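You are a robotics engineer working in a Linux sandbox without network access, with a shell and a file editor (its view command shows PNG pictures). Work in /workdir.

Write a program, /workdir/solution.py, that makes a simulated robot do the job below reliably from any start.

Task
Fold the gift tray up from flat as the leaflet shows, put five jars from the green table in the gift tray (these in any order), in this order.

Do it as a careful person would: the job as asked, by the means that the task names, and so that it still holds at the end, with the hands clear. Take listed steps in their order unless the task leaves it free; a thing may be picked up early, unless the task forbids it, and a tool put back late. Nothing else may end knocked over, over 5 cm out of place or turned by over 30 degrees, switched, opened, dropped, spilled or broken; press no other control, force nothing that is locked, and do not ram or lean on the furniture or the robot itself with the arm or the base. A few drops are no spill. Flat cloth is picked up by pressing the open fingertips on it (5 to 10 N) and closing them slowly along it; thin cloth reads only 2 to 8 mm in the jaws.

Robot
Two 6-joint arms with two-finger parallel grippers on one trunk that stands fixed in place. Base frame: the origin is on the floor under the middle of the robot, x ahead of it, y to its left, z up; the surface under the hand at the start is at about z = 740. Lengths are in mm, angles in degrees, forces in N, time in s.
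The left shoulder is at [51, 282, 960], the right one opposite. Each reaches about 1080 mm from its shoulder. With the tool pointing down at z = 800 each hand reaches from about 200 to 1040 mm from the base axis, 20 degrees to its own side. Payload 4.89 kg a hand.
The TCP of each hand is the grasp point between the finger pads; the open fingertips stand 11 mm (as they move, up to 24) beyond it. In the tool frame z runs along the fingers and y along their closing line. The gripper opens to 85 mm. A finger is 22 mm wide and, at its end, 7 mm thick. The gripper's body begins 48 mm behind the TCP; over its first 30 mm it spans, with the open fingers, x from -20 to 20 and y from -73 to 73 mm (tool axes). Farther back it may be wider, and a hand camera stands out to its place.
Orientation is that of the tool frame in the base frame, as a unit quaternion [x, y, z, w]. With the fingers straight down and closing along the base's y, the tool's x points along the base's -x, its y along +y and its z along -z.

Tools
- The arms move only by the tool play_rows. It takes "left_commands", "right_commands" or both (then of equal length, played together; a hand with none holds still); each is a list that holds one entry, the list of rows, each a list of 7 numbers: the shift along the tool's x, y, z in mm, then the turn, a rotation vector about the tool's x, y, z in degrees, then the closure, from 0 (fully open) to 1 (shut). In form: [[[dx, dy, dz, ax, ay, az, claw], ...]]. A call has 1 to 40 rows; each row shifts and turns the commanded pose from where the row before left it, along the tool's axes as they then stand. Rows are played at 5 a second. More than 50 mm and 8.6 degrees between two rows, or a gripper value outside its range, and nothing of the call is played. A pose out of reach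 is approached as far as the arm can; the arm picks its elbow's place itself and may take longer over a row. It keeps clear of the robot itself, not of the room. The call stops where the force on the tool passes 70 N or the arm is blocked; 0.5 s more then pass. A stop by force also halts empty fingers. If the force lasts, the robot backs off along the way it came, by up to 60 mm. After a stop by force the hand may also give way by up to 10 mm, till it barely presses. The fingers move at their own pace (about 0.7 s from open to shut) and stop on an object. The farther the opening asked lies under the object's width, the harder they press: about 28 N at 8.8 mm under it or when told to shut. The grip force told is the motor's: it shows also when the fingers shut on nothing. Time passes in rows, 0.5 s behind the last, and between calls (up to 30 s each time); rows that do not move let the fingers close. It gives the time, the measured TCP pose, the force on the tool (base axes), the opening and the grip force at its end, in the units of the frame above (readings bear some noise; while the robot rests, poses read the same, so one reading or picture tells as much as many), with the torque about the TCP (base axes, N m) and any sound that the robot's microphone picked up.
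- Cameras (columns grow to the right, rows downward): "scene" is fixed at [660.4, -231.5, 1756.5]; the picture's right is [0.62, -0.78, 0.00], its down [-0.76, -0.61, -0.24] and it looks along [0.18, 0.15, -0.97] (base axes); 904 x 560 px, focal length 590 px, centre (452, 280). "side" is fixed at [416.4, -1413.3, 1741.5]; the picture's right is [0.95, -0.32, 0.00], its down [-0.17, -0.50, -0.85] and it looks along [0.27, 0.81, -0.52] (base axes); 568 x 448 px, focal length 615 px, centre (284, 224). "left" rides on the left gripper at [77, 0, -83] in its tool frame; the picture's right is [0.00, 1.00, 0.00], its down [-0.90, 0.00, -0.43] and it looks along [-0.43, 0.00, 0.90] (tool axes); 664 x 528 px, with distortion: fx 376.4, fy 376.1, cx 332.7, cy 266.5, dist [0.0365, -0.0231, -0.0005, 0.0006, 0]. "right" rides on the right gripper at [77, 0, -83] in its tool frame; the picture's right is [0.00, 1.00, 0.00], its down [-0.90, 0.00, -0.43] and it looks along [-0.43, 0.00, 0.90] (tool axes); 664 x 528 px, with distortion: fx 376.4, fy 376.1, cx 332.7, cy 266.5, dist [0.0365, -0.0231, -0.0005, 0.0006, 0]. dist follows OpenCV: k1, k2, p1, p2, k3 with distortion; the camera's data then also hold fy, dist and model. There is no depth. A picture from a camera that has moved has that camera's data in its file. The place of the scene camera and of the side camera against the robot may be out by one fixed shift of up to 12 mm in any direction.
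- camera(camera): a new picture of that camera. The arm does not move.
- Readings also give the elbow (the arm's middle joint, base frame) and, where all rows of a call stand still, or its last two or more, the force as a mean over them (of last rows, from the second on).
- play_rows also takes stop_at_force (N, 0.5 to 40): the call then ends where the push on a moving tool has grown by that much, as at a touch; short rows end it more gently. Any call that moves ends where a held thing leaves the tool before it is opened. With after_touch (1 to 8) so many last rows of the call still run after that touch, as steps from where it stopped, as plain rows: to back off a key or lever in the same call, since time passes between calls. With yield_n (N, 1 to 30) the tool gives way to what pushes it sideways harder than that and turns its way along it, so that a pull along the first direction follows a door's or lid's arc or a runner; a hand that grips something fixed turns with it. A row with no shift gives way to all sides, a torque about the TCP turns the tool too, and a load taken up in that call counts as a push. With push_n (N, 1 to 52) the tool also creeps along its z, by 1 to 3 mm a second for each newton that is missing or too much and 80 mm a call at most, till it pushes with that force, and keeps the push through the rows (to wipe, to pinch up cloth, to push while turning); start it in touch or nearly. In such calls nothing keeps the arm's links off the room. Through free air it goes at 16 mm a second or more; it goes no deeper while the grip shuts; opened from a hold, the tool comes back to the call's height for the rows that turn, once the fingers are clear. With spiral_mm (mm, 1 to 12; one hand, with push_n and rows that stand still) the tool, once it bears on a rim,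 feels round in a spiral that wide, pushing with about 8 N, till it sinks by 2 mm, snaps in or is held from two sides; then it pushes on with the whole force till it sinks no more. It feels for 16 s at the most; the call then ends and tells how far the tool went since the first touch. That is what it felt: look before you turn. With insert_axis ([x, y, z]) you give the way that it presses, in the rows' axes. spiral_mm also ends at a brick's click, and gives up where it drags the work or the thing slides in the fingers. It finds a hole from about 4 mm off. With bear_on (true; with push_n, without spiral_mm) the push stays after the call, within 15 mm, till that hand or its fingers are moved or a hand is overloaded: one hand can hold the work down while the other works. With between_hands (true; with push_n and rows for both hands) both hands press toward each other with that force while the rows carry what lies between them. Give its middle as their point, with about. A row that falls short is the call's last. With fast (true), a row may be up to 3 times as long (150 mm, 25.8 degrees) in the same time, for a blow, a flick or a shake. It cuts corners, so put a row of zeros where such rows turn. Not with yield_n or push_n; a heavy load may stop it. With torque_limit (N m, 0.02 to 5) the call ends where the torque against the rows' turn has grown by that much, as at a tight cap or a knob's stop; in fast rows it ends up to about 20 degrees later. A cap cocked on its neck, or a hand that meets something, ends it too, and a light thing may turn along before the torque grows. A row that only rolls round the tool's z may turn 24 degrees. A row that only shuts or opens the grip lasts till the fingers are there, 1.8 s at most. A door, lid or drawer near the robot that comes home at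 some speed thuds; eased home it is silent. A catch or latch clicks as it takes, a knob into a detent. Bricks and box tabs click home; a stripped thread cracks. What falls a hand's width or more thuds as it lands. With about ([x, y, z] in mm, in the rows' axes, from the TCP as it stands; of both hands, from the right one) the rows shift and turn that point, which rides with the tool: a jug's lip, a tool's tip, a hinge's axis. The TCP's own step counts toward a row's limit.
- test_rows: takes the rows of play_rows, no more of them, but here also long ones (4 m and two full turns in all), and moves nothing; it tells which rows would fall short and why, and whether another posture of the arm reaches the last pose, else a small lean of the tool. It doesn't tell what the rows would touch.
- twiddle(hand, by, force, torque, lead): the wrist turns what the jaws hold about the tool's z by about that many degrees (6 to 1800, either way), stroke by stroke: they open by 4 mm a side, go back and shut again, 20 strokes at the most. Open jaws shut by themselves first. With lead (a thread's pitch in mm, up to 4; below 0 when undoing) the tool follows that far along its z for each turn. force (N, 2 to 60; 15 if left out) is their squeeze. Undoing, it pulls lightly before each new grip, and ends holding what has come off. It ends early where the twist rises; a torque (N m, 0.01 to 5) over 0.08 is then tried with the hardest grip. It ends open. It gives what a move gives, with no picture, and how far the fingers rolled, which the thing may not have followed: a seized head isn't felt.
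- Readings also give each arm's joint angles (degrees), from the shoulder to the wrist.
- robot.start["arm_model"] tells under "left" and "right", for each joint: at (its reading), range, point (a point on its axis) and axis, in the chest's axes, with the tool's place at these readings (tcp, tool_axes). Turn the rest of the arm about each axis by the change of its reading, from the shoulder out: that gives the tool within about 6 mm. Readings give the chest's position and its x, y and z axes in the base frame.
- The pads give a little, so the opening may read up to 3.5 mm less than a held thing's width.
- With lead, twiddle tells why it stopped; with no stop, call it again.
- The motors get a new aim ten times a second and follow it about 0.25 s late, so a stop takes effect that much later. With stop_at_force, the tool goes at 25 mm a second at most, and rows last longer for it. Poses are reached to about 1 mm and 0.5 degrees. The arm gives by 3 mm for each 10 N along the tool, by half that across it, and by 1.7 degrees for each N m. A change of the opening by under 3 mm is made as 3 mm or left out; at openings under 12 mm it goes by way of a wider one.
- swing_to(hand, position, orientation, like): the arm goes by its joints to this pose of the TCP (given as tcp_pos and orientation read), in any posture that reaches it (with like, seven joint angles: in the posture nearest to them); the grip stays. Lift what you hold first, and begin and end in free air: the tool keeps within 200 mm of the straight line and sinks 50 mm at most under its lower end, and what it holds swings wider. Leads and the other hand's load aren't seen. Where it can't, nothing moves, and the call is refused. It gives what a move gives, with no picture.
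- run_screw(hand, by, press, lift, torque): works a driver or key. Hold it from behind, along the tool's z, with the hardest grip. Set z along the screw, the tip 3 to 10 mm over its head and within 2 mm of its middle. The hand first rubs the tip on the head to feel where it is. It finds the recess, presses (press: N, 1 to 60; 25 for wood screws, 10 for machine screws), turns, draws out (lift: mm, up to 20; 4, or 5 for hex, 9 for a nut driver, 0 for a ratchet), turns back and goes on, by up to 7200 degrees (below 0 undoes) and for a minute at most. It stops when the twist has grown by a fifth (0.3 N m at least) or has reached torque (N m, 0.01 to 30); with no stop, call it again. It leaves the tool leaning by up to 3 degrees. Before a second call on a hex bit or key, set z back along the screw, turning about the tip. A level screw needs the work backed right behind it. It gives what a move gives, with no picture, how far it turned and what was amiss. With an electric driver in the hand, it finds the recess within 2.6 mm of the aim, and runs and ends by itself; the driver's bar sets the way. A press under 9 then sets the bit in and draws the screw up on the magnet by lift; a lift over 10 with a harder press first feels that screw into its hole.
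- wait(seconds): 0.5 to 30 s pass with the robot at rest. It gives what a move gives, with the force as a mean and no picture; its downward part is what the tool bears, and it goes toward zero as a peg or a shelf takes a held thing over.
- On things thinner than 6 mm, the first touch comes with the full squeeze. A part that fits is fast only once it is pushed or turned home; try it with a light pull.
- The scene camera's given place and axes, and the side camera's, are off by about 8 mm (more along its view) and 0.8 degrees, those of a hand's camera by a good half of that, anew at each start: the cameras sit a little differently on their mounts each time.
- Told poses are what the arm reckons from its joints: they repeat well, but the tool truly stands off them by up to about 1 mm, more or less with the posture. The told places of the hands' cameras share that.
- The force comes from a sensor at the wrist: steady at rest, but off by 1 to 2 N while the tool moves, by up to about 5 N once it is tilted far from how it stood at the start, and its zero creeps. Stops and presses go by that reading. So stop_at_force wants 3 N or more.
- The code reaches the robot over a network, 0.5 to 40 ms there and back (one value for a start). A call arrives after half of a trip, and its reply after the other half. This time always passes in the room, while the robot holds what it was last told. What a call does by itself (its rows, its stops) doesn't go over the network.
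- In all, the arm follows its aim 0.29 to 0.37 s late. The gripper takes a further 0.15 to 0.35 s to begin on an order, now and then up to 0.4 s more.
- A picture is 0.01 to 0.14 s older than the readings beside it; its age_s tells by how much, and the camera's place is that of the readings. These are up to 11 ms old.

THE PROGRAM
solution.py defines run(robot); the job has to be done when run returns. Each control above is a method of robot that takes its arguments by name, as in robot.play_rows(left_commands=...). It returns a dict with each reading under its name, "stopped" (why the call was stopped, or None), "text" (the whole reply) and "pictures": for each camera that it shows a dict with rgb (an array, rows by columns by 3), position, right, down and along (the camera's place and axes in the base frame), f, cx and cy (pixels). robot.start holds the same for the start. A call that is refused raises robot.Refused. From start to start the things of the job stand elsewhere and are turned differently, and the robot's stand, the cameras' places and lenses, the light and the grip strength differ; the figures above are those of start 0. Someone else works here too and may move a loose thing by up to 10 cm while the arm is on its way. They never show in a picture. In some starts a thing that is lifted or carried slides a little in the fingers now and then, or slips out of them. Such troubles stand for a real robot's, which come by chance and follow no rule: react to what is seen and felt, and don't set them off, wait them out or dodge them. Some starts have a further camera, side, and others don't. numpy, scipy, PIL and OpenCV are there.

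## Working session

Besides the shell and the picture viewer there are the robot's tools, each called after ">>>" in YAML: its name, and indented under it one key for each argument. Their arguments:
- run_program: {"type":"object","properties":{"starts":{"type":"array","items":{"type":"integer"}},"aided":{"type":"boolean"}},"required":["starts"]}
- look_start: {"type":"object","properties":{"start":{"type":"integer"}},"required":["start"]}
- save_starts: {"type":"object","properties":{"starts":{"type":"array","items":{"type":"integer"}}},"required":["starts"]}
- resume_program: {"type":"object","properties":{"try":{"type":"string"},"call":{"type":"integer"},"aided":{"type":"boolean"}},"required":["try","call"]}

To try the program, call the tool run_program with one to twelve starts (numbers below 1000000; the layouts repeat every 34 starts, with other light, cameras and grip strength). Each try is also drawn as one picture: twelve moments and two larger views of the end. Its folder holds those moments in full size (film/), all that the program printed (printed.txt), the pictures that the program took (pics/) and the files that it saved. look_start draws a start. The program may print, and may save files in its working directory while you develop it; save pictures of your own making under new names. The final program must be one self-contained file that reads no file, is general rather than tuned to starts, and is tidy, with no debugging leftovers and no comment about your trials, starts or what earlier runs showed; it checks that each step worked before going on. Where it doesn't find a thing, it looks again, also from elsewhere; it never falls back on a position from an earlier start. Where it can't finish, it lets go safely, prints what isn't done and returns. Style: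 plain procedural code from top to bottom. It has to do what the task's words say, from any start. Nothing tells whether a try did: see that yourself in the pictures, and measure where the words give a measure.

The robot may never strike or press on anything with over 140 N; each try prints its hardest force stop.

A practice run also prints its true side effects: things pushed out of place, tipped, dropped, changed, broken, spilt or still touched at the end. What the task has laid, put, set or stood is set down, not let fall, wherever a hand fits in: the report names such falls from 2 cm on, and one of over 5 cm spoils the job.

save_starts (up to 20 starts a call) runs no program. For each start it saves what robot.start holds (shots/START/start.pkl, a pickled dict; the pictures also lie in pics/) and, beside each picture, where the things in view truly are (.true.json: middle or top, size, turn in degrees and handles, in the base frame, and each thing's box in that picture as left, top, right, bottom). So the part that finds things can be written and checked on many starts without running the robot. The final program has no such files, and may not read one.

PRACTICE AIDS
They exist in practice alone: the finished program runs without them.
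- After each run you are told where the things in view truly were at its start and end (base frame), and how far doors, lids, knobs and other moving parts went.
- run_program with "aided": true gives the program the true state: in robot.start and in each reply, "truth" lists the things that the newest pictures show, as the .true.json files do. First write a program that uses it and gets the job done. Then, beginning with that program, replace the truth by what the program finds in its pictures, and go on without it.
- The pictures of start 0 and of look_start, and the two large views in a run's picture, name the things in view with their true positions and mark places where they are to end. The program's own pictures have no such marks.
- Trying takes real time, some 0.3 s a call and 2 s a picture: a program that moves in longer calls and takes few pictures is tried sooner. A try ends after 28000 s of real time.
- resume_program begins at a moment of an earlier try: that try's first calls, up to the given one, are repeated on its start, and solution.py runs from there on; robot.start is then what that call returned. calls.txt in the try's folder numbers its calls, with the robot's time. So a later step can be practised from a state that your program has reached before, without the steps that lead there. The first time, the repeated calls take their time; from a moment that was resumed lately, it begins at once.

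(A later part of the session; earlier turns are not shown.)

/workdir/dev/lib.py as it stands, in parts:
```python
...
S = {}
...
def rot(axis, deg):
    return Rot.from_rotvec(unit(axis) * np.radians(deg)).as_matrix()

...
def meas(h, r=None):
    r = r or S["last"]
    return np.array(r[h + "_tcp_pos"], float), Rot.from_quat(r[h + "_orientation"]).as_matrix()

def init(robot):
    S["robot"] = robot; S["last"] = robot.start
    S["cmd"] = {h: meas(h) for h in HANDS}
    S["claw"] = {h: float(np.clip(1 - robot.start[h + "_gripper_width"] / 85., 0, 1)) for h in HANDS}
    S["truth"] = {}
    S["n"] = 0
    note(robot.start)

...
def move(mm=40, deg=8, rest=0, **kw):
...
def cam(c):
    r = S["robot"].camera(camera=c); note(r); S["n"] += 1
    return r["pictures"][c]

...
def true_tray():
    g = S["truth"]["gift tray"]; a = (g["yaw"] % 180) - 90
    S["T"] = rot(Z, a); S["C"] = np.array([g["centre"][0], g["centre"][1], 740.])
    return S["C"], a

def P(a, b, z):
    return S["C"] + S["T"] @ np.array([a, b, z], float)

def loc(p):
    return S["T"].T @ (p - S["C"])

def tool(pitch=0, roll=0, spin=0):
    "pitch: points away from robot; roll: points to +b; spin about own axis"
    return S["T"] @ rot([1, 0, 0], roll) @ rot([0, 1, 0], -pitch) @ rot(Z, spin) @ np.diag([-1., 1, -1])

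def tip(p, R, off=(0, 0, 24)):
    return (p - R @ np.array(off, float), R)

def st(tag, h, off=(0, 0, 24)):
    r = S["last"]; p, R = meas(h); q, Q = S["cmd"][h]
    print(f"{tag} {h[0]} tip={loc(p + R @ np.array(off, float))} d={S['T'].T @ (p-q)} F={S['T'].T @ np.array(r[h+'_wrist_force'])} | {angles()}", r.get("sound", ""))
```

```bash
cd /workdir && cat >> dev/lib.py <<'EOF'

def sync(h):
    move(**{h: [(None, None)]}, rest=2); S["cmd"][h] = meas(h)

def force(h):
    return S["T"].T @ np.array(S["last"].get(h + "_mean force", S["last"][h + "_wrist_force"]))

def ang(n):
    return S["truth"]["gift tray " + n]["now"]
EOF
cat > dev/e2.py <<'EOF'

def attempt(R, off, claw, N, b=-40):
    move(right=[(*tip(P(-140, b, 25), R, off), claw)], rest=4)
    move(right=[tip(P(-136, b, 6), R, off)], rest=2)
    move(right=[tip(P(-136, b, -8), R, off)], mm=1, stop_at_force=3)
    p, Q = meas("right"); z0 = loc(p + Q @ off)[2]; F0 = force("right")
    print("table at", z0, F0)
    move(right=[tip(P(-136, b, z0 + .2), R, off)], rest=3); F0 = force("right")
    a = -131
    while a < -120:
        move(right=[tip(P(a, b, z0 + .2), R, off)], rest=3)
        if (force("right") - F0)[0] < -N: break
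        a += 1
    for z in [0.2, 1, 2, 3, 4, 6, 8, 11, 14, 18]:
        move(right=[tip(P(a + 53.5 - np.sqrt(53.5 ** 2 - z ** 2), b, z0 + z), R, off)], rest=3)
        p, Q = meas("right")
        print(z, loc(p + Q @ off), force("right") - F0, ang("back wall"))
        if z >= 4 and ang("back wall") < 1: return False
    return True

def run(robot):
    init(robot); print(true_tray())
    L = tool(0, -20, -90); R = tool(0, 0)
    o = (0, 0, 11)
    move(left=[(*tip(P(0, 80, 100), L, o), 0)], right=[(*tip(P(-150, -70, 60), R), 1)], rest=3)
    cam("scene")
    move(left=[tip(P(0, 80, 15), L, o)], rest=2)
    sync("left"); sync("right")
    move(left=[tip(P(0, 80, -9), L, o)], mm=2, rest=3); st("hold", "left", o)
    ok = attempt(tool(0, 0), np.array([-11., 0, 24]), 1, 10)
    if not ok:
        ok = attempt(tool(0, 8, 90) @ rot([0, 1, 0], 0) if 0 else tool(0, 0, 90), np.array([0, -7., 24]) * [1, np.sign(tool(0, 0, 90)[:, 1] @ -S["T"][:, 0]), 1], 1, 10)
    st("hold", "left", o)
    cam("side"); cam("right"); print(S["truth"]["gift tray"])
EOF
cat dev/lib.py dev/e2.py > solution.py
```

```text
(no output)
```

>>> run_program:
  starts: [14]
  aided: true

```text
start 14: the program ran to its end; ended at 77 s after 48 calls; force stops 0; side effects: gift tray is still touched; picture: runs/008_start14/film.png
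truly, at the start (base frame, mm): gift tray middle [810.0, -1.0, 741.0], turned 97.0 degrees; jar middle [890.0, 307.0, 769.0], turned -118.0 degrees; gift tray inside top [806.0, -1.0, 743.0], turned 97.0 degrees; jar middle [948.0, -398.0, 769.0], turned -76.0 degrees; jar middle [816.0, -327.0, 769.0], turned -86.0 degrees; jar middle [1055.0, 264.0, 769.0], turned -55.0 degrees; jar middle [797.0, 270.0, 769.0], turned -99.0 degrees; gift tray right back ear middle [691.0, 136.0, 741.0], turned to 0.0 degrees (shut 90.0, open 0.0); gift tray right inner wall middle [786.0, 202.0, 741.0], turned to 0.0 degrees (shut 90.0, open 0.0); gift tray right wall top middle [790.0, 173.0, 741.0], turned to 0.0 degrees (shut 90.0, open 0.0); gift tray right outer wall middle [793.0, 143.0, 741.0], turned to 0.0 degrees (shut 90.0, open 0.0); gift tray back wall middle [708.0, -13.0, 741.0], turned to 0.0 degrees (shut 90.0, open 0.0); gift tray right front ear middle [894.0, 160.0, 741.0], turned to 0.0 degrees (shut 90.0, open 0.0)
truly, at the end (base frame, mm): gift tray middle [817.0, 2.0, 741.0], turned 99.0 degrees; jar middle [890.0, 307.0, 769.0], turned -118.0 degrees; gift tray inside top [813.0, 2.0, 743.0], turned 99.0 degrees; jar middle [948.0, -398.0, 769.0], turned -76.0 degrees; jar middle [816.0, -327.0, 769.0], turned -86.0 degrees; jar middle [1055.0, 264.0, 769.0], turned -55.0 degrees; jar middle [797.0, 270.0, 769.0], turned -99.0 degrees; gift tray back wall middle [716.0, -15.0, 742.0], turned to 0.5 degrees (shut 90.0, open 0.0); gift tray right outer wall middle [793.0, 145.0, 742.0], turned to 0.0 degrees (shut 90.0, open 0.0); gift tray right wall top middle [789.0, 175.0, 742.0], turned to -0.0 degrees (shut 90.0, open 0.0); gift tray left back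 ear middle [741.0, -162.0, 742.0], turned to 0.0 degrees (shut 90.0, open 0.0); gift tray right back ear middle [692.0, 133.0, 742.0], turned to 0.0 degrees (shut 90.0, open 0.0); gift tray right inner wall middle [784.0, 204.0, 742.0], turned to -0.0 degrees (shut 90.0, open 0.0); gift tray right front ear middle [893.0, 166.0, 742.0], turned to 0.0 degrees (shut 90.0, open 0.0); gift tray front wall middle [919.0, 19.0, 742.0], turned to 0.0 degrees (shut 90.0, open 0.0); gift tray left outer wall middle [841.0, -141.0, 742.0], turned to 0.0 degrees (shut 90.0, open 0.0)
truly, parts that move: gift tray right back ear turns from 90 (shut) to 0 (open) degrees: 0 at the start, 0 to 0 on the way, 0 at the end; gift tray right inner wall turns from 90 (shut) to 0 (open) degrees: 0 at the start, 0 to 0 on the way, -0 at the end; gift tray right wall top turns from 90 (shut) to 0 (open) degrees: 0 at the start, 0 to 0 on the way, -0 at the end; gift tray right outer wall turns from 90 (shut) to 0 (open) degrees: 0 at the start, 0 to 0 on the way, 0 at the end; gift tray back wall turns from 90 (shut) to 0 (open) degrees: 0 at the start, 0 to 0.5 on the way, 0.5 at the end; gift tray right front ear turns from 90 (shut) to 0 (open) degrees: 0 at the start, 0 to 0 on the way, 0 at the end; gift tray left back ear turns from 90 (shut) to 0 (open) degrees: 0 at the start, 0 to 0 on the way, 0 at the end; gift tray front wall turns from 90 (shut) to 0 (open) degrees: 0 at the start, 0 to 0 on the way, 0 at the end
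(array([810.,  -1., 740.]), 7.0)
hold l tip=[ 0.5 80.1  5.9] d=[ 0.5 -0.  15. ] F=[-7.7 -0.4 26.8] | bw=0 fw=0 lbe=0 low=0 rbe=0 rfe=0 riw=-0 row=0 rwt=-0 
  STOP: stopped in row 8 (right hand): the force on the tool changed by as muc
table at -0.20000000000004545 [-1.1 -0.2  3.4]
0.2 [-120.8  -40.3    0.4] [-1.7 -0.2 -2.8] -0.0
1 [-120.8  -40.3    0.4] [-1.5 -0.1 -2.8] -0.0
2 [-120.2  -40.3    1.3] [-1.3 -0.4 -3.9] 0.4
3 [-120.2  -40.2    2.6] [-0.1  0.  -3.3] 0.5
4 [-120.2  -40.3    3.4] [ 0.3 -0.  -3.3] 0.5
  STOP: stopped in row 9 (right hand): the force on the tool changed by as muc
table at -0.20921132414537166 [0.2 0.1 0.6]
0.2 [-119.8  -40.4    0.1] [-0.   0.1 -0.6] 0.5
1 [-120.1  -40.6    1.1] [-0.1  0.1 -0.5] 0.5
2 [-119.9  -40.5    2.1] [-0.2  0.1 -0.4] 0.5
3 [-120.2  -40.6    2.7] [-0.1 -0.  -0.3] 0.5
4 [-120.2  -40.5    3.1] [ 0.2 -0.3 -0.6] 0.5
hold l tip=[ 2.4 80.2  6.4] d=[ 2.3  0.2 15.5] F=[-0.4 -2.3 -1.6] | bw=0 fw=0 lbe=0 low=0 rbe=0 rfe=0 riw=-0 row=0 rwt=-0 
{'name': 'gift tray', 'centre': [817.0, 2.0, 741.0], 'size': [236.0, 153.0, 3.0], 'yaw': 99.0, 'tilt': 0, 'foot_top_z': [740.0, 743.0]}
```

```bash
cd /workdir && cat > dev/e2.py <<'EOF'

def attempt(R, off, claw, N, b=-40, z0=0):
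    move(right=[(*tip(P(-140, b, 25), R, off), claw)], rest=4)
    move(right=[tip(P(-136, b, 4), R, off)], rest=2); sync("right")
    F0 = force("right")
    move(right=[tip(P(-136, b, z0 - .2), R, off)], rest=3)
    a = -131
    while a < -120:
        move(right=[tip(P(a, b, z0 - .2), R, off)], rest=3)
        if (force("right") - F0)[0] < -N: break
        a += 1
    print("a", a, force("left"))
    for z in [0.2, 1, 2, 3, 4, 6, 8, 11, 14, 18]:
        move(right=[tip(P(a + 53.5 - np.sqrt(53.5 ** 2 - z ** 2), b, z0 + z), R, off)], rest=3)
        p, Q = meas("right")
        print(z, loc(p + Q @ off), force("right") - F0, ang("back wall"))
        if z >= 4 and ang("back wall") < 1: return False
    return True

def run(robot):
    init(robot); print(true_tray())
    L = tool(0, -20, -90); R = tool(0, 0)
    o = (0, 0, 11)
    move(left=[(*tip(P(0, 80, 100), L, o), 0)], right=[(*tip(P(-150, -70, 60), R), 1)], rest=3)
    cam("scene")
    move(left=[tip(P(0, 80, 15), L, o)], rest=2)
    sync("left"); sync("right")
    move(left=[tip(P(0, 80, -9), L, o)], mm=2, rest=3); st("hold", "left", o)
    ok = attempt(tool(0, 0), np.array([-11., 0, 24]), 1, 9)
    if not ok:
        ok = attempt(tool(0, 0, 90), np.array([0, -7., 24]) * [1, np.sign(tool(0, 0, 90)[:, 1] @ -S["T"][:, 0]), 1], 1, 9)
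    st("hold", "left", o)
    cam("side"); cam("right"); print(S["truth"]["gift tray"])
EOF
cat dev/lib.py dev/e2.py > solution.py
```

```text
(no output)
```

>>> run_program:
  starts: [14]
  aided: true

```text
start 14: the program ran to its end; ended at 46 s after 30 calls; force stops 0; side effects: gift tray is still touched; picture: runs/009_start14/film.png
truly, at the start (base frame, mm): gift tray middle [810.0, -1.0, 741.0], turned 97.0 degrees; jar middle [890.0, 307.0, 769.0], turned -118.0 degrees; gift tray inside top [806.0, -1.0, 743.0], turned 97.0 degrees; jar middle [948.0, -398.0, 769.0], turned -76.0 degrees; jar middle [816.0, -327.0, 769.0], turned -86.0 degrees; jar middle [1055.0, 264.0, 769.0], turned -55.0 degrees; jar middle [797.0, 270.0, 769.0], turned -99.0 degrees; gift tray right back ear middle [691.0, 136.0, 741.0], turned to 0.0 degrees (shut 90.0, open 0.0); gift tray right inner wall middle [786.0, 202.0, 741.0], turned to 0.0 degrees (shut 90.0, open 0.0); gift tray right wall top middle [790.0, 173.0, 741.0], turned to 0.0 degrees (shut 90.0, open 0.0); gift tray right outer wall middle [793.0, 143.0, 741.0], turned to 0.0 degrees (shut 90.0, open 0.0); gift tray back wall middle [708.0, -13.0, 741.0], turned to 0.0 degrees (shut 90.0, open 0.0); gift tray right front ear middle [894.0, 160.0, 741.0], turned to 0.0 degrees (shut 90.0, open 0.0)
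truly, at the end (base frame, mm): gift tray middle [813.0, 0.0, 741.0], turned 97.0 degrees; jar middle [890.0, 307.0, 769.0], turned -118.0 degrees; gift tray inside top [809.0, -1.0, 743.0], turned 97.0 degrees; jar middle [948.0, -398.0, 769.0], turned -76.0 degrees; jar middle [816.0, -327.0, 769.0], turned -86.0 degrees; jar middle [1055.0, 264.0, 769.0], turned -55.0 degrees; jar middle [797.0, 270.0, 769.0], turned -99.0 degrees; gift tray right outer wall middle [794.0, 143.0, 742.0], turned to 0.0 degrees (shut 90.0, open 0.0); gift tray back wall middle [710.0, -14.0, 742.0], turned to 1.3 degrees (shut 90.0, open 0.0); gift tray right wall top middle [790.0, 173.0, 742.0], turned to -0.0 degrees (shut 90.0, open 0.0); gift tray left back ear middle [731.0, -162.0, 742.0], turned to 0.0 degrees (shut 90.0, open 0.0); gift tray right back ear middle [692.0, 134.0, 742.0], turned to 0.0 degrees (shut 90.0, open 0.0); gift tray right inner wall middle [786.0, 202.0, 742.0], turned to -0.0 degrees (shut 90.0, open 0.0); gift tray right front ear middle [894.0, 161.0, 742.0], turned to 0.0 degrees (shut 90.0, open 0.0); gift tray front wall middle [915.0, 13.0, 742.0], turned to 0.0 degrees (shut 90.0, open 0.0); gift tray left outer wall middle [832.0, -144.0, 742.0], turned to 0.0 degrees (shut 90.0, open 0.0)
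truly, parts that move: gift tray right back ear turns from 90 (shut) to 0 (open) degrees: 0 at the start, 0 to 0 on the way, 0 at the end; gift tray right inner wall turns from 90 (shut) to 0 (open) degrees: 0 at the start, 0 to 0 on the way, -0 at the end; gift tray right wall top turns from 90 (shut) to 0 (open) degrees: 0 at the start, 0 to 0 on the way, -0 at the end; gift tray right outer wall turns from 90 (shut) to 0 (open) degrees: 0 at the start, 0 to 0 on the way, 0 at the end; gift tray back wall turns from 90 (shut) to 0 (open) degrees: 0 at the start, 0 to 2.7 on the way, 1.3 at the end; gift tray right front ear turns from 90 (shut) to 0 (open) degrees: 0 at the start, 0 to 0 on the way, 0 at the end; gift tray left back ear turns from 90 (shut) to 0 (open) degrees: 0 at the start, 0 to 0 on the way, 0 at the end; gift tray front wall turns from 90 (shut) to 0 (open) degrees: 0 at the start, 0 to 0 on the way, 0 at the end
(array([810.,  -1., 740.]), 7.0)
hold l tip=[ 0.6 80.1  6. ] d=[ 0.6  0.1 15. ] F=[-7.6  1.8 26.9] | bw=0 fw=0 lbe=0 low=0 rbe=0 rfe=0 riw=0 row=0 rwt=0 
a -124 [-2.5  0.6 25.3]
0.2 [-127.1  -40.8   -0.1] [-8.4 -2.8  1. ] -0.0
1 [-127.   -40.8   -0.1] [-8.  -2.8  0.7] -0.0
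2 [-126.9  -40.9    0.4] [-7.6 -2.6 -0.8] 0.5
3 [-126.6  -41.2    1.3] [-7.3 -2.5 -1.1] 1.7
4 [-126.6  -41.2    2.2] [-6.9 -2.4 -1.3] 2.7
6 [-123.8  -40.2    5.8] [-2.2 -0.2 -0.5] 1.3
8 [-123.4  -40.     7.7] [-0.3 -0.1 -0.6] 1.3
11 [-123.1  -40.1   10.6] [-0.  -0.1 -0.4] 1.3
14 [-122.5  -40.    13.7] [-0.   0.3 -0.3] 1.3
18 [-121.4  -40.    17.9] [-0.5 -0.  -0.7] 1.3
hold l tip=[ 1.9 79.9  5.8] d=[ 1.8 -0.1 14.8] F=[-2.4  0.3 25.9] | bw=1 fw=0 lbe=0 low=0 rbe=0 rfe=0 riw=-0 row=0 rwt=-0 
{'name': 'gift tray', 'centre': [813.0, 0.0, 741.0], 'size': [236.0, 153.0, 3.0], 'yaw': 97.0, 'tilt': 0, 'foot_top_z': [740.0, 743.0]}
```

```bash
cd /workdir
cat > dev/e2.py <<'EOF'

def arc(th, r, n=0):
    t = np.radians(th)
    return -76.5 - r * np.cos(t) - n * np.sin(t), 1.5 + r * np.sin(t) - n * np.cos(t)

def run(robot):
    init(robot); print(true_tray())
    L = tool(0, -20, -90); R = tool(6, 0, 90); b = -40
    o = (0, 0, 11)
    off = np.array([0, 42.6 * np.sign(R[:, 1] @ -S["T"][:, 0]), 11])
    move(left=[(*tip(P(0, 80, 100), L, o), 0)], right=[(*tip(P(-137, b, 60), R, off), 0)], rest=3)
    cam("scene")
    move(left=[tip(P(0, 80, 15), L, o)], right=[tip(P(-137, b, 8), R, off)], rest=2)
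    sync("left"); sync("right"); F0 = force("right")
    move(right=[tip(P(-137, b, -5), R, off)], mm=1, stop_at_force=3); st("table", "right", off)
    p, Q = meas("right"); z0 = loc(p + Q @ off)[2]
    move(left=[tip(P(0, 80, -9), L, o)], mm=2, rest=3); st("hold", "left", o)
    a = -131
    while a < -120:
        move(right=[tip(P(a, b, z0), R, off)], rest=3)
        if (force("right") - F0)[0] < -7: break
        a += 1
    for z in [0, 2, 4, 6, 8, 11, 14, 18, 22, 26]:
        move(right=[tip(P(a + 53.5 - np.sqrt(53.5 ** 2 - z ** 2), b, z0 + z), R, off)], rest=2, mm=1)
        p, Q = meas("right")
        print(z, loc(p + Q @ off), force("right") - F0, ang("back wall"))
    st("hold", "left", o)
    cam("side"); cam("right"); print(S["truth"]["gift tray"])
    move(right=[tip(P(-137, b, 26), R, off)], rest=2); print(ang("back wall"))
EOF
cat dev/lib.py dev/e2.py > solution.py
```

```text
(no output)
```

>>> run_program:
  starts: [14]
  aided: true

```text
start 14: the program ran to its end; ended at 47 s after 28 calls; force stops 0; side effects: gift tray is still touched; picture: runs/010_start14/film.png
truly, at the start (base frame, mm): gift tray middle [810.0, -1.0, 741.0], turned 97.0 degrees; jar middle [890.0, 307.0, 769.0], turned -118.0 degrees; gift tray inside top [806.0, -1.0, 743.0], turned 97.0 degrees; jar middle [948.0, -398.0, 769.0], turned -76.0 degrees; jar middle [816.0, -327.0, 769.0], turned -86.0 degrees; jar middle [1055.0, 264.0, 769.0], turned -55.0 degrees; jar middle [797.0, 270.0, 769.0], turned -99.0 degrees; gift tray right back ear middle [691.0, 136.0, 741.0], turned to 0.0 degrees (shut 90.0, open 0.0); gift tray right inner wall middle [786.0, 202.0, 741.0], turned to 0.0 degrees (shut 90.0, open 0.0); gift tray right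 wall top middle [790.0, 173.0, 741.0], turned to 0.0 degrees (shut 90.0, open 0.0); gift tray right outer wall middle [793.0, 143.0, 741.0], turned to 0.0 degrees (shut 90.0, open 0.0); gift tray back wall middle [708.0, -13.0, 741.0], turned to 0.0 degrees (shut 90.0, open 0.0); gift tray right front ear middle [894.0, 160.0, 741.0], turned to 0.0 degrees (shut 90.0, open 0.0)
truly, at the end (base frame, mm): gift tray middle [812.0, 0.0, 741.0], turned 97.0 degrees; jar middle [890.0, 307.0, 769.0], turned -118.0 degrees; gift tray inside top [808.0, -1.0, 743.0], turned 97.0 degrees; jar middle [948.0, -398.0, 769.0], turned -76.0 degrees; jar middle [816.0, -327.0, 769.0], turned -86.0 degrees; jar middle [1055.0, 264.0, 769.0], turned -55.0 degrees; jar middle [797.0, 270.0, 769.0], turned -99.0 degrees; gift tray back wall middle [710.0, -13.0, 742.0], turned to 0.1 degrees (shut 90.0, open 0.0); gift tray right outer wall middle [794.0, 144.0, 742.0], turned to 0.0 degrees (shut 90.0, open 0.0); gift tray right wall top middle [790.0, 173.0, 742.0], turned to -0.0 degrees (shut 90.0, open 0.0); gift tray left back ear middle [730.0, -161.0, 742.0], turned to 0.0 degrees (shut 90.0, open 0.0); gift tray right inner wall middle [786.0, 202.0, 742.0], turned to -0.0 degrees (shut 90.0, open 0.0); gift tray right back ear middle [692.0, 135.0, 742.0], turned to 0.0 degrees (shut 90.0, open 0.0); gift tray right front ear middle [894.0, 161.0, 742.0], turned to 0.0 degrees (shut 90.0, open 0.0); gift tray front wall middle [915.0, 13.0, 742.0], turned to 0.0 degrees (shut 90.0, open 0.0); gift tray left outer wall middle [831.0, -144.0, 742.0], turned to 0.0 degrees (shut 90.0, open 0.0)
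truly, parts that move: gift tray right back ear turns from 90 (shut) to 0 (open) degrees: 0 at the start, 0 to 0 on the way, 0 at the end; gift tray right inner wall turns from 90 (shut) to 0 (open) degrees: 0 at the start, 0 to 0 on the way, -0 at the end; gift tray right wall top turns from 90 (shut) to 0 (open) degrees: 0 at the start, 0 to 0 on the way, -0 at the end; gift tray right outer wall turns from 90 (shut) to 0 (open) degrees: 0 at the start, 0 to 0 on the way, 0 at the end; gift tray back wall turns from 90 (shut) to 0 (open) degrees: 0 at the start, 0 to 6.3 on the way, 0.1 at the end; gift tray right front ear turns from 90 (shut) to 0 (open) degrees: 0 at the start, 0 to 0 on the way, 0 at the end; gift tray left back ear turns from 90 (shut) to 0 (open) degrees: 0 at the start, 0 to 0 on the way, 0 at the end; gift tray left outer wall turns from 90 (shut) to 0 (open) degrees: 0 at the start, 0 to 0 on the way, 0 at the end
(array([810.,  -1., 740.]), 7.0)
  STOP: stopped in row 11 (right hand): the force on the tool changed by as mu
table r tip=[-136.9  -40.     0.4] d=[0. 0. 0.] F=[ 0.4 -0.1  1. ] | bw=0 fw=0 lbe=0 low=0 rbe=0 rfe=0 riw=0 row=0 rwt=0 
hold l tip=[ 0.4 80.3  5.8] d=[ 0.3  0.3 14.8] F=[-5.5  1.5 26.7] | bw=0 fw=0 lbe=0 low=0 rbe=0 rfe=0 riw=-0 row=0 rwt=-0 
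0 [-126.7  -40.3    0.2] [-8.3 -2.8  1.5] -0.0
2 [-126.6  -40.4    1. ] [-6.5 -2.5 -1.1] 0.8
4 [-126.5  -40.4    2.2] [-6.4 -2.6 -1.7] 2.2
6 [-126.2  -40.4    4.4] [-6.  -2.4 -2.2] 4.6
8 [-126.   -40.5    6.1] [-6.2 -2.2 -2.7] 6.3
11 [-123.   -40.    11.1] [ 0.1 -0.1 -0.6] 0.1
14 [-121.9  -39.8   13.6] [-0.3  0.  -0.8] 0.1
18 [-120.7  -39.9   18.6] [-0.  -0.1 -0.7] 0.1
22 [-119.1  -40.2   22.6] [ 0.1 -0.1 -0.8] 0.1
26 [-117.4  -39.9   27. ] [ 0.  -0.3 -1.2] 0.1
hold l tip=[ 1.8 80.2  5.8] d=[ 1.8  0.3 14.8] F=[-2.  -1.6 25.4] | bw=0 fw=0 lbe=0 low=0 rbe=0 rfe=0 riw=-0 row=0 rwt=-0 
{'name': 'gift tray', 'centre': [812.0, 0.0, 741.0], 'size': [236.0, 153.0, 3.0], 'yaw': 97.0, 'tilt': 0, 'foot_top_z': [740.0, 743.0]}
0.1
```

```bash
cd /workdir && cat > dev/e2.py <<'EOF'

def run(robot):
    init(robot); print(true_tray())
    L = tool(0, -20, -90); R = tool(4, 0, 90); b = -30
    o = (0, 0, 11)
    off = np.array([0, 42.6 * np.sign(R[:, 1] @ -S["T"][:, 0]), 11])
    move(left=[(*tip(P(0, 70, 100), L, o), 0)], right=[(*tip(P(-137, b, 60), R, off), 0)], rest=3)
    cam("scene")
    move(left=[tip(P(0, 70, 15), L, o)], right=[tip(P(-137, b, 8), R, off)], rest=2)
    sync("left"); sync("right"); F0 = force("right")
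    move(right=[tip(P(-137, b, -5), R, off)], mm=1, stop_at_force=3); st("table", "right", off)
    p, Q = meas("right"); z0 = loc(p + Q @ off)[2]
    move(left=[tip(P(0, 70, -18), L, o)], mm=2, rest=3); st("hold", "left", o)
    a = -127
    while a < -110:
        move(right=[tip(P(a, b, z0), R, off)], rest=3)
        if (force("right") - F0)[0] < -15: break
        a += 1.5
    r = -76.5 - a; print("r", r)
    for th in [0, 3, 6, 9, 12, 15, 18, 22, 26, 30, 35, 40]:
        t = np.radians(th)
        move(right=[tip(P(-76.5 - r * np.cos(t), b, z0 + (r + 8) * np.sin(t)), R, off)], rest=2, mm=1)
        p, Q = meas("right")
        print(th, loc(p + Q @ off), force("right") - F0, ang("back wall"))
        if th > 5 and ang("back wall") < th / 3: break
    st("hold", "left", o)
    print(S["truth"]["gift tray"])
    move(right=[tip(P(-137, b, 40), R, off)], rest=2); print(ang("back wall"))
EOF
cat dev/lib.py dev/e2.py > solution.py
```

```text
(no output)
```

>>> run_program:
  starts: [14]
  aided: true

```text
start 14: the program ran to its end; ended at 41 s after 23 calls; force stops 0; side effects: gift tray is still touched; picture: runs/011_start14/film.png
truly, at the start (base frame, mm): gift tray middle [810.0, -1.0, 741.0], turned 97.0 degrees; jar middle [890.0, 307.0, 769.0], turned -118.0 degrees; gift tray inside top [806.0, -1.0, 743.0], turned 97.0 degrees; jar middle [948.0, -398.0, 769.0], turned -76.0 degrees; jar middle [816.0, -327.0, 769.0], turned -86.0 degrees; jar middle [1055.0, 264.0, 769.0], turned -55.0 degrees; jar middle [797.0, 270.0, 769.0], turned -99.0 degrees; gift tray right back ear middle [691.0, 136.0, 741.0], turned to 0.0 degrees (shut 90.0, open 0.0); gift tray right inner wall middle [786.0, 202.0, 741.0], turned to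 0.0 degrees (shut 90.0, open 0.0); gift tray right wall top middle [790.0, 173.0, 741.0], turned to 0.0 degrees (shut 90.0, open 0.0); gift tray right outer wall middle [793.0, 143.0, 741.0], turned to 0.0 degrees (shut 90.0, open 0.0); gift tray back wall middle [708.0, -13.0, 741.0], turned to 0.0 degrees (shut 90.0, open 0.0); gift tray right front ear middle [894.0, 160.0, 741.0], turned to 0.0 degrees (shut 90.0, open 0.0)
truly, at the end (base frame, mm): gift tray middle [811.0, -1.0, 741.0], turned 97.0 degrees; jar middle [890.0, 307.0, 769.0], turned -118.0 degrees; gift tray inside top [807.0, -1.0, 743.0], turned 97.0 degrees; jar middle [948.0, -398.0, 769.0], turned -76.0 degrees; jar middle [816.0, -327.0, 769.0], turned -86.0 degrees; jar middle [1055.0, 264.0, 769.0], turned -55.0 degrees; jar middle [797.0, 270.0, 769.0], turned -99.0 degrees; gift tray back wall middle [708.0, -13.0, 741.0], turned to -0.0 degrees (shut 90.0, open 0.0); gift tray right outer wall middle [794.0, 143.0, 741.0], turned to 0.0 degrees (shut 90.0, open 0.0); gift tray right wall top middle [790.0, 173.0, 742.0], turned to -0.0 degrees (shut 90.0, open 0.0); gift tray front wall middle [913.0, 11.0, 741.0], turned to 0.0 degrees (shut 90.0, open 0.0); gift tray right front ear middle [894.0, 160.0, 741.0], turned to 0.0 degrees (shut 90.0, open 0.0); gift tray right back ear middle [692.0, 136.0, 742.0], turned to 0.0 degrees (shut 90.0, open 0.0); gift tray left back ear middle [727.0, -161.0, 742.0], turned to 0.0 degrees (shut 90.0, open 0.0); gift tray right inner wall middle [787.0, 202.0, 742.0], turned to -0.0 degrees (shut 90.0, open 0.0); gift tray left outer wall middle [827.0, -145.0, 741.0], turned to -0.0 degrees (shut 90.0, open 0.0)
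truly, parts that move: gift tray right back ear turns from 90 (shut) to 0 (open) degrees: 0 at the start, 0 to 0 on the way, 0 at the end; gift tray right inner wall turns from 90 (shut) to 0 (open) degrees: 0 at the start, 0 to 0 on the way, -0 at the end; gift tray right wall top turns from 90 (shut) to 0 (open) degrees: 0 at the start, 0 to 0 on the way, -0 at the end; gift tray right outer wall turns from 90 (shut) to 0 (open) degrees: 0 at the start, 0 to 0 on the way, 0 at the end; gift tray back wall turns from 90 (shut) to 0 (open) degrees: 0 at the start, 0 to 0 on the way, -0 at the end; gift tray right front ear turns from 90 (shut) to 0 (open) degrees: 0 at the start, 0 to 0 on the way, 0 at the end; gift tray left back ear turns from 90 (shut) to 0 (open) degrees: 0 at the start, 0 to 0 on the way, 0 at the end; gift tray left outer wall turns from 90 (shut) to 0 (open) degrees: 0 at the start, 0 to 0 on the way, -0 at the end
(array([810.,  -1., 740.]), 7.0)
  STOP: stopped in row 11 (right hand): the force on the tool changed by as mu
table r tip=[-136.3  -30.3    0.2] d=[0. 0. 0.] F=[0.5 0.  1.2] | bw=0 fw=0 lbe=0 low=0 rbe=0 rfe=0 riw=0 row=0 rwt=0 
hold l tip=[ 0.6 70.2  5.8] d=[ 0.6  0.2 23.8] F=[-9.4 -2.1 43.3] | bw=0 fw=0 lbe=-0 low=-0 rbe=0 rfe=0 riw=-0 row=0 rwt=-0 
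r 32.5
0 [-110.1  -30.1    2.4] [-3.1  1.   3.5] -0.0
3 [-109.3  -30.3    2.9] [-0.8  0.7  0.3] -0.0
6 [-108.9  -30.2    3.7] [-0.3  0.5 -1. ] -0.0
hold l tip=[ 1.3 69.9  5.7] d=[ 1.3 -0.1 23.7] F=[-6.9 -2.3 43.4] | bw=-0 fw=0 lbe=0 low=-0 rbe=0 rfe=0 riw=-0 row=0 rwt=-0 
{'name': 'gift tray', 'centre': [811.0, -1.0, 741.0], 'size': [236.0, 153.0, 3.0], 'yaw': 97.0, 'tilt': 0, 'foot_top_z': [740.0, 743.0]}
-0.0
```

```bash
cd /workdir
cat > dev/e2.py <<'EOF'

def lift(a, bedge, r, N, ths, names):
    R = tool(0, 3, 0)
    off = np.array([0, 42.6 * np.sign(R[:, 1] @ -S["T"][:, 1]), 11])
    move(right=[(*tip(P(a, bedge - 6, 70), R, off), 0)], rest=2)
    move(right=[tip(P(a, bedge - 6, 5), R, off)], rest=2); sync("right"); F0 = force("right")
    z0 = 0.1
    move(right=[tip(P(a, bedge - 6, z0), R, off)], rest=2)
    b = bedge
    while b < bedge + 8:
        move(right=[tip(P(a, b, z0), R, off)], rest=3)
        if (force("right") - F0)[1] < -N: break
        b += 1
    print("b", b, force("right") - F0); cam("scene")
    for th in ths:
        t = np.radians(th)
        move(right=[tip(P(a, b + r - r * np.cos(t), z0 + r * np.sin(t)), R, off)], rest=2, mm=1.5)
        p, Q = meas("right")
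        print(th, loc(p + Q @ off), force("right") - F0, [ang(n) for n in names])
        if th > 5 and sum(ang(n) for n in names) < th / 3: break
    p, Q = S["cmd"]["right"]
    move(right=[(p - 15 * S["T"][:, 1], Q)], rest=3); print("released", [ang(n) for n in names])

def run(robot):
    init(robot); print(true_tray())
    L = tool(0, -20, -90)
    o = (0, 0, 11)
    move(left=[(*tip(P(0, 70, 100), L, o), 0)], rest=3)
    cam("scene"); cam("side")
    move(left=[tip(P(0, 70, 15), L, o)], rest=2)
    sync("left"); sync("right")
    move(left=[tip(P(0, 70, -9), L, o)], mm=2, rest=3)
    lift(-98, -183, 68, 3.5, [3, 6, 10, 15, 20, 25, 30, 35, 40], ["left back ear", "back wall"])
    lift(0, -230, 95, 3.5, [3, 6, 10, 15, 20, 25, 30], ["left inner wall", "left wall top", "left outer wall"])
EOF
cat dev/lib.py dev/e2.py > solution.py
```

```text
(no output)
```

>>> run_program:
  starts: [14]
  aided: true

```text
start 14: the program ran to its end; ended at 69 s after 40 calls; force stops 0; side effects: gift tray is still touched; picture: runs/012_start14/film.png
truly, at the start (base frame, mm): gift tray middle [810.0, -1.0, 741.0], turned 97.0 degrees; jar middle [890.0, 307.0, 769.0], turned -118.0 degrees; gift tray inside top [806.0, -1.0, 743.0], turned 97.0 degrees; jar middle [948.0, -398.0, 769.0], turned -76.0 degrees; jar middle [816.0, -327.0, 769.0], turned -86.0 degrees; jar middle [1055.0, 264.0, 769.0], turned -55.0 degrees; jar middle [797.0, 270.0, 769.0], turned -99.0 degrees; gift tray right back ear middle [691.0, 136.0, 741.0], turned to 0.0 degrees (shut 90.0, open 0.0); gift tray right inner wall middle [786.0, 202.0, 741.0], turned to 0.0 degrees (shut 90.0, open 0.0); gift tray right wall top middle [790.0, 173.0, 741.0], turned to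 0.0 degrees (shut 90.0, open 0.0); gift tray right outer wall middle [793.0, 143.0, 741.0], turned to 0.0 degrees (shut 90.0, open 0.0); gift tray back wall middle [708.0, -13.0, 741.0], turned to 0.0 degrees (shut 90.0, open 0.0); gift tray right front ear middle [894.0, 160.0, 741.0], turned to 0.0 degrees (shut 90.0, open 0.0)
truly, at the end (base frame, mm): gift tray middle [811.0, -1.0, 741.0], turned 97.0 degrees; jar middle [890.0, 307.0, 769.0], turned -118.0 degrees; gift tray inside top [807.0, -1.0, 743.0], turned 97.0 degrees; jar middle [948.0, -398.0, 769.0], turned -76.0 degrees; jar middle [816.0, -327.0, 769.0], turned -86.0 degrees; jar middle [1055.0, 264.0, 769.0], turned -55.0 degrees; jar middle [797.0, 270.0, 769.0], turned -99.0 degrees; gift tray left wall top middle [831.0, -174.0, 742.0], turned to -0.0 degrees (shut 90.0, open 0.0); gift tray left inner wall middle [834.0, -203.0, 743.0], turned to 0.1 degrees (shut 90.0, open 0.0); gift tray left outer wall middle [827.0, -145.0, 742.0], turned to 0.7 degrees (shut 90.0, open 0.0); gift tray right outer wall middle [794.0, 143.0, 742.0], turned to 0.0 degrees (shut 90.0, open 0.0); gift tray right wall top middle [790.0, 173.0, 742.0], turned to -0.0 degrees (shut 90.0, open 0.0); gift tray left back ear middle [727.0, -159.0, 751.0], turned to 15.5 degrees (shut 90.0, open 0.0); gift tray left front ear middle [929.0, -137.0, 742.0], turned to -0.0 degrees (shut 90.0, open 0.0); gift tray front wall middle [913.0, 11.0, 742.0], turned to 0.0 degrees (shut 90.0, open 0.0); gift tray back wall middle [708.0, -12.0, 742.0], turned to 0.1 degrees (shut 90.0, open 0.0)
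truly, parts that move: gift tray right back ear turns from 90 (shut) to 0 (open) degrees: 0 at the start, 0 to 0 on the way, 0 at the end; gift tray right inner wall turns from 90 (shut) to 0 (open) degrees: 0 at the start, 0 to 0 on the way, -0 at the end; gift tray right wall top turns from 90 (shut) to 0 (open) degrees: 0 at the start, 0 to 0 on the way, -0 at the end; gift tray right outer wall turns from 90 (shut) to 0 (open) degrees: 0 at the start, 0 to 0 on the way, 0 at the end; gift tray back wall turns from 90 (shut) to 0 (open) degrees: 0 at the start, 0 to 0.2 on the way, 0.1 at the end; gift tray right front ear turns from 90 (shut) to 0 (open) degrees: 0 at the start, 0 to 0 on the way, 0 at the end; gift tray front wall turns from 90 (shut) to 0 (open) degrees: 0 at the start, 0 to 0 on the way, 0 at the end; gift tray left outer wall turns from 90 (shut) to 0 (open) degrees: 0 at the start, 0 to 12.3 on the way, 0.7 at the end
(array([810.,  -1., 740.]), 7.0)
b -183 [-2.6 -8.2  1.3]
3 [ -98.2 -185.6    3.5] [-2.6 -7.5 -0.1] [2.8, 0.0]
6 [ -98.1 -185.2    7.6] [-2.5 -7.4  0.2] [5.9, 0.1]
10 [ -97.9 -184.4   12.8] [-0.9 -6.7  0.4] [10.3, 0.0]
15 [ -98.1 -182.8   18.3] [-2.1 -7.1  0.9] [14.8, 0.1]
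20 [ -98.1 -181.3   24.4] [-0.4 -5.9  1.1] [19.8, -0.0]
25 [ -98.  -179.1   29.7] [-3.3 -7.1  1.7] [24.4, 0.2]
30 [ -98.  -175.8   35.9] [-1.7 -6.   2. ] [29.7, 0.1]
35 [ -98.3 -172.6   41. ] [-0.9 -6.2  3.1] [34.7, -0.0]
40 [ -97.9 -168.7   45.8] [-2.4 -6.4  4.1] [39.5, 0.1]
released [15.5, 0.1]
b -227 [ 1.  -5.3  0.6]
3 [  -0.6 -228.     4.3] [ 1.4 -5.6  0. ] [0.7, 0.8, 1.5]
6 [  -0.8 -227.7    8.3] [ 1.2 -5.4 -0.2] [1.7, 2.0, 2.7]
10 [  -0.7 -226.6   15.4] [ 2.1 -6.  -0. ] [3.6, 4.0, 4.3]
15 [  -0.6 -224.7   23.4] [ 1.6 -6.6  0. ] [6.1, 6.6, 6.1]
20 [  -0.6 -222.    31.8] [ 2.2 -5.5  0.4] [8.4, 9.0, 8.4]
25 [  -0.6 -218.9   38.7] [ 2.2 -5.9  0.7] [10.2, 11.1, 10.5]
30 [  -0.6 -214.5   46.2] [-1.2 -6.5  1.2] [12.9, 13.8, 12.3]
released [0.1, -0.0, 0.7]
```

```bash
cd /workdir
cat > dev/rect.py <<'EOF'
import numpy as np, cv2, pickle, json
def project(pic, Pw):
    d = np.asarray(Pw, float) - np.array(pic["position"])
    z = d @ np.array(pic["along"]); z = np.where(z > 1, z, np.nan)
    x = d @ np.array(pic["right"]) / z; y = d @ np.array(pic["down"]) / z
    if "dist" in pic:
        k1, k2, p1, p2, k3 = pic["dist"]; r2 = x * x + y * y
        g = np.where(r2 < 2, 1 + k1 * r2 + k2 * r2 * r2 + k3 * r2 ** 3, np.nan)
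        x, y = x * g + 2 * p1 * x * y + p2 * (r2 + 2 * x * x), y * g + p1 * (r2 + 2 * y * y) + 2 * p2 * x * y
    return np.stack([pic["cx"] + pic["f"] * x, pic["cy"] + pic.get("fy", pic["f"]) * y], -1)
def top(pic, x0, x1, y0, y1, z, s):
    X, Y = np.meshgrid(np.arange(x1, x0, -s), np.arange(y1, y0, -s), indexing="ij")
    uv = np.nan_to_num(project(pic, np.stack([X, Y, np.full_like(X, z)], -1)), nan=-10).astype(np.float32)
    return cv2.remap(pic["rgb"], uv[..., 0], uv[..., 1], cv2.INTER_LINEAR)
def load(f):
    p = json.load(open(f.replace(".png", ".json"))); p["rgb"] = cv2.imread(f)[..., ::-1].copy(); return p
EOF
python3 - <<'EOF'
import sys; sys.path.insert(0,'dev')
from rect import *
tiles=[]
for s in range(34):
    p=pickle.load(open(f'shots/{s}/start.pkl','rb'))['pictures']['scene']
    im=top(p,500.,1300.,-700.,700.,740.,4.)
    for x in (600,700,1000): cv2.line(im,(0,(1300-x)//4),(349,(1300-x)//4),(255,0,255),1)
    cv2.putText(im,str(s),(3,15),0,.5,(255,255,0),1); tiles.append(im)
tiles.append(tiles[0]*0)
cv2.imwrite('v/a.png',np.vstack([np.hstack(tiles[i:i+5]) for i in range(0,35,5)])[...,::-1])
EOF
```

```text
(no output)
```

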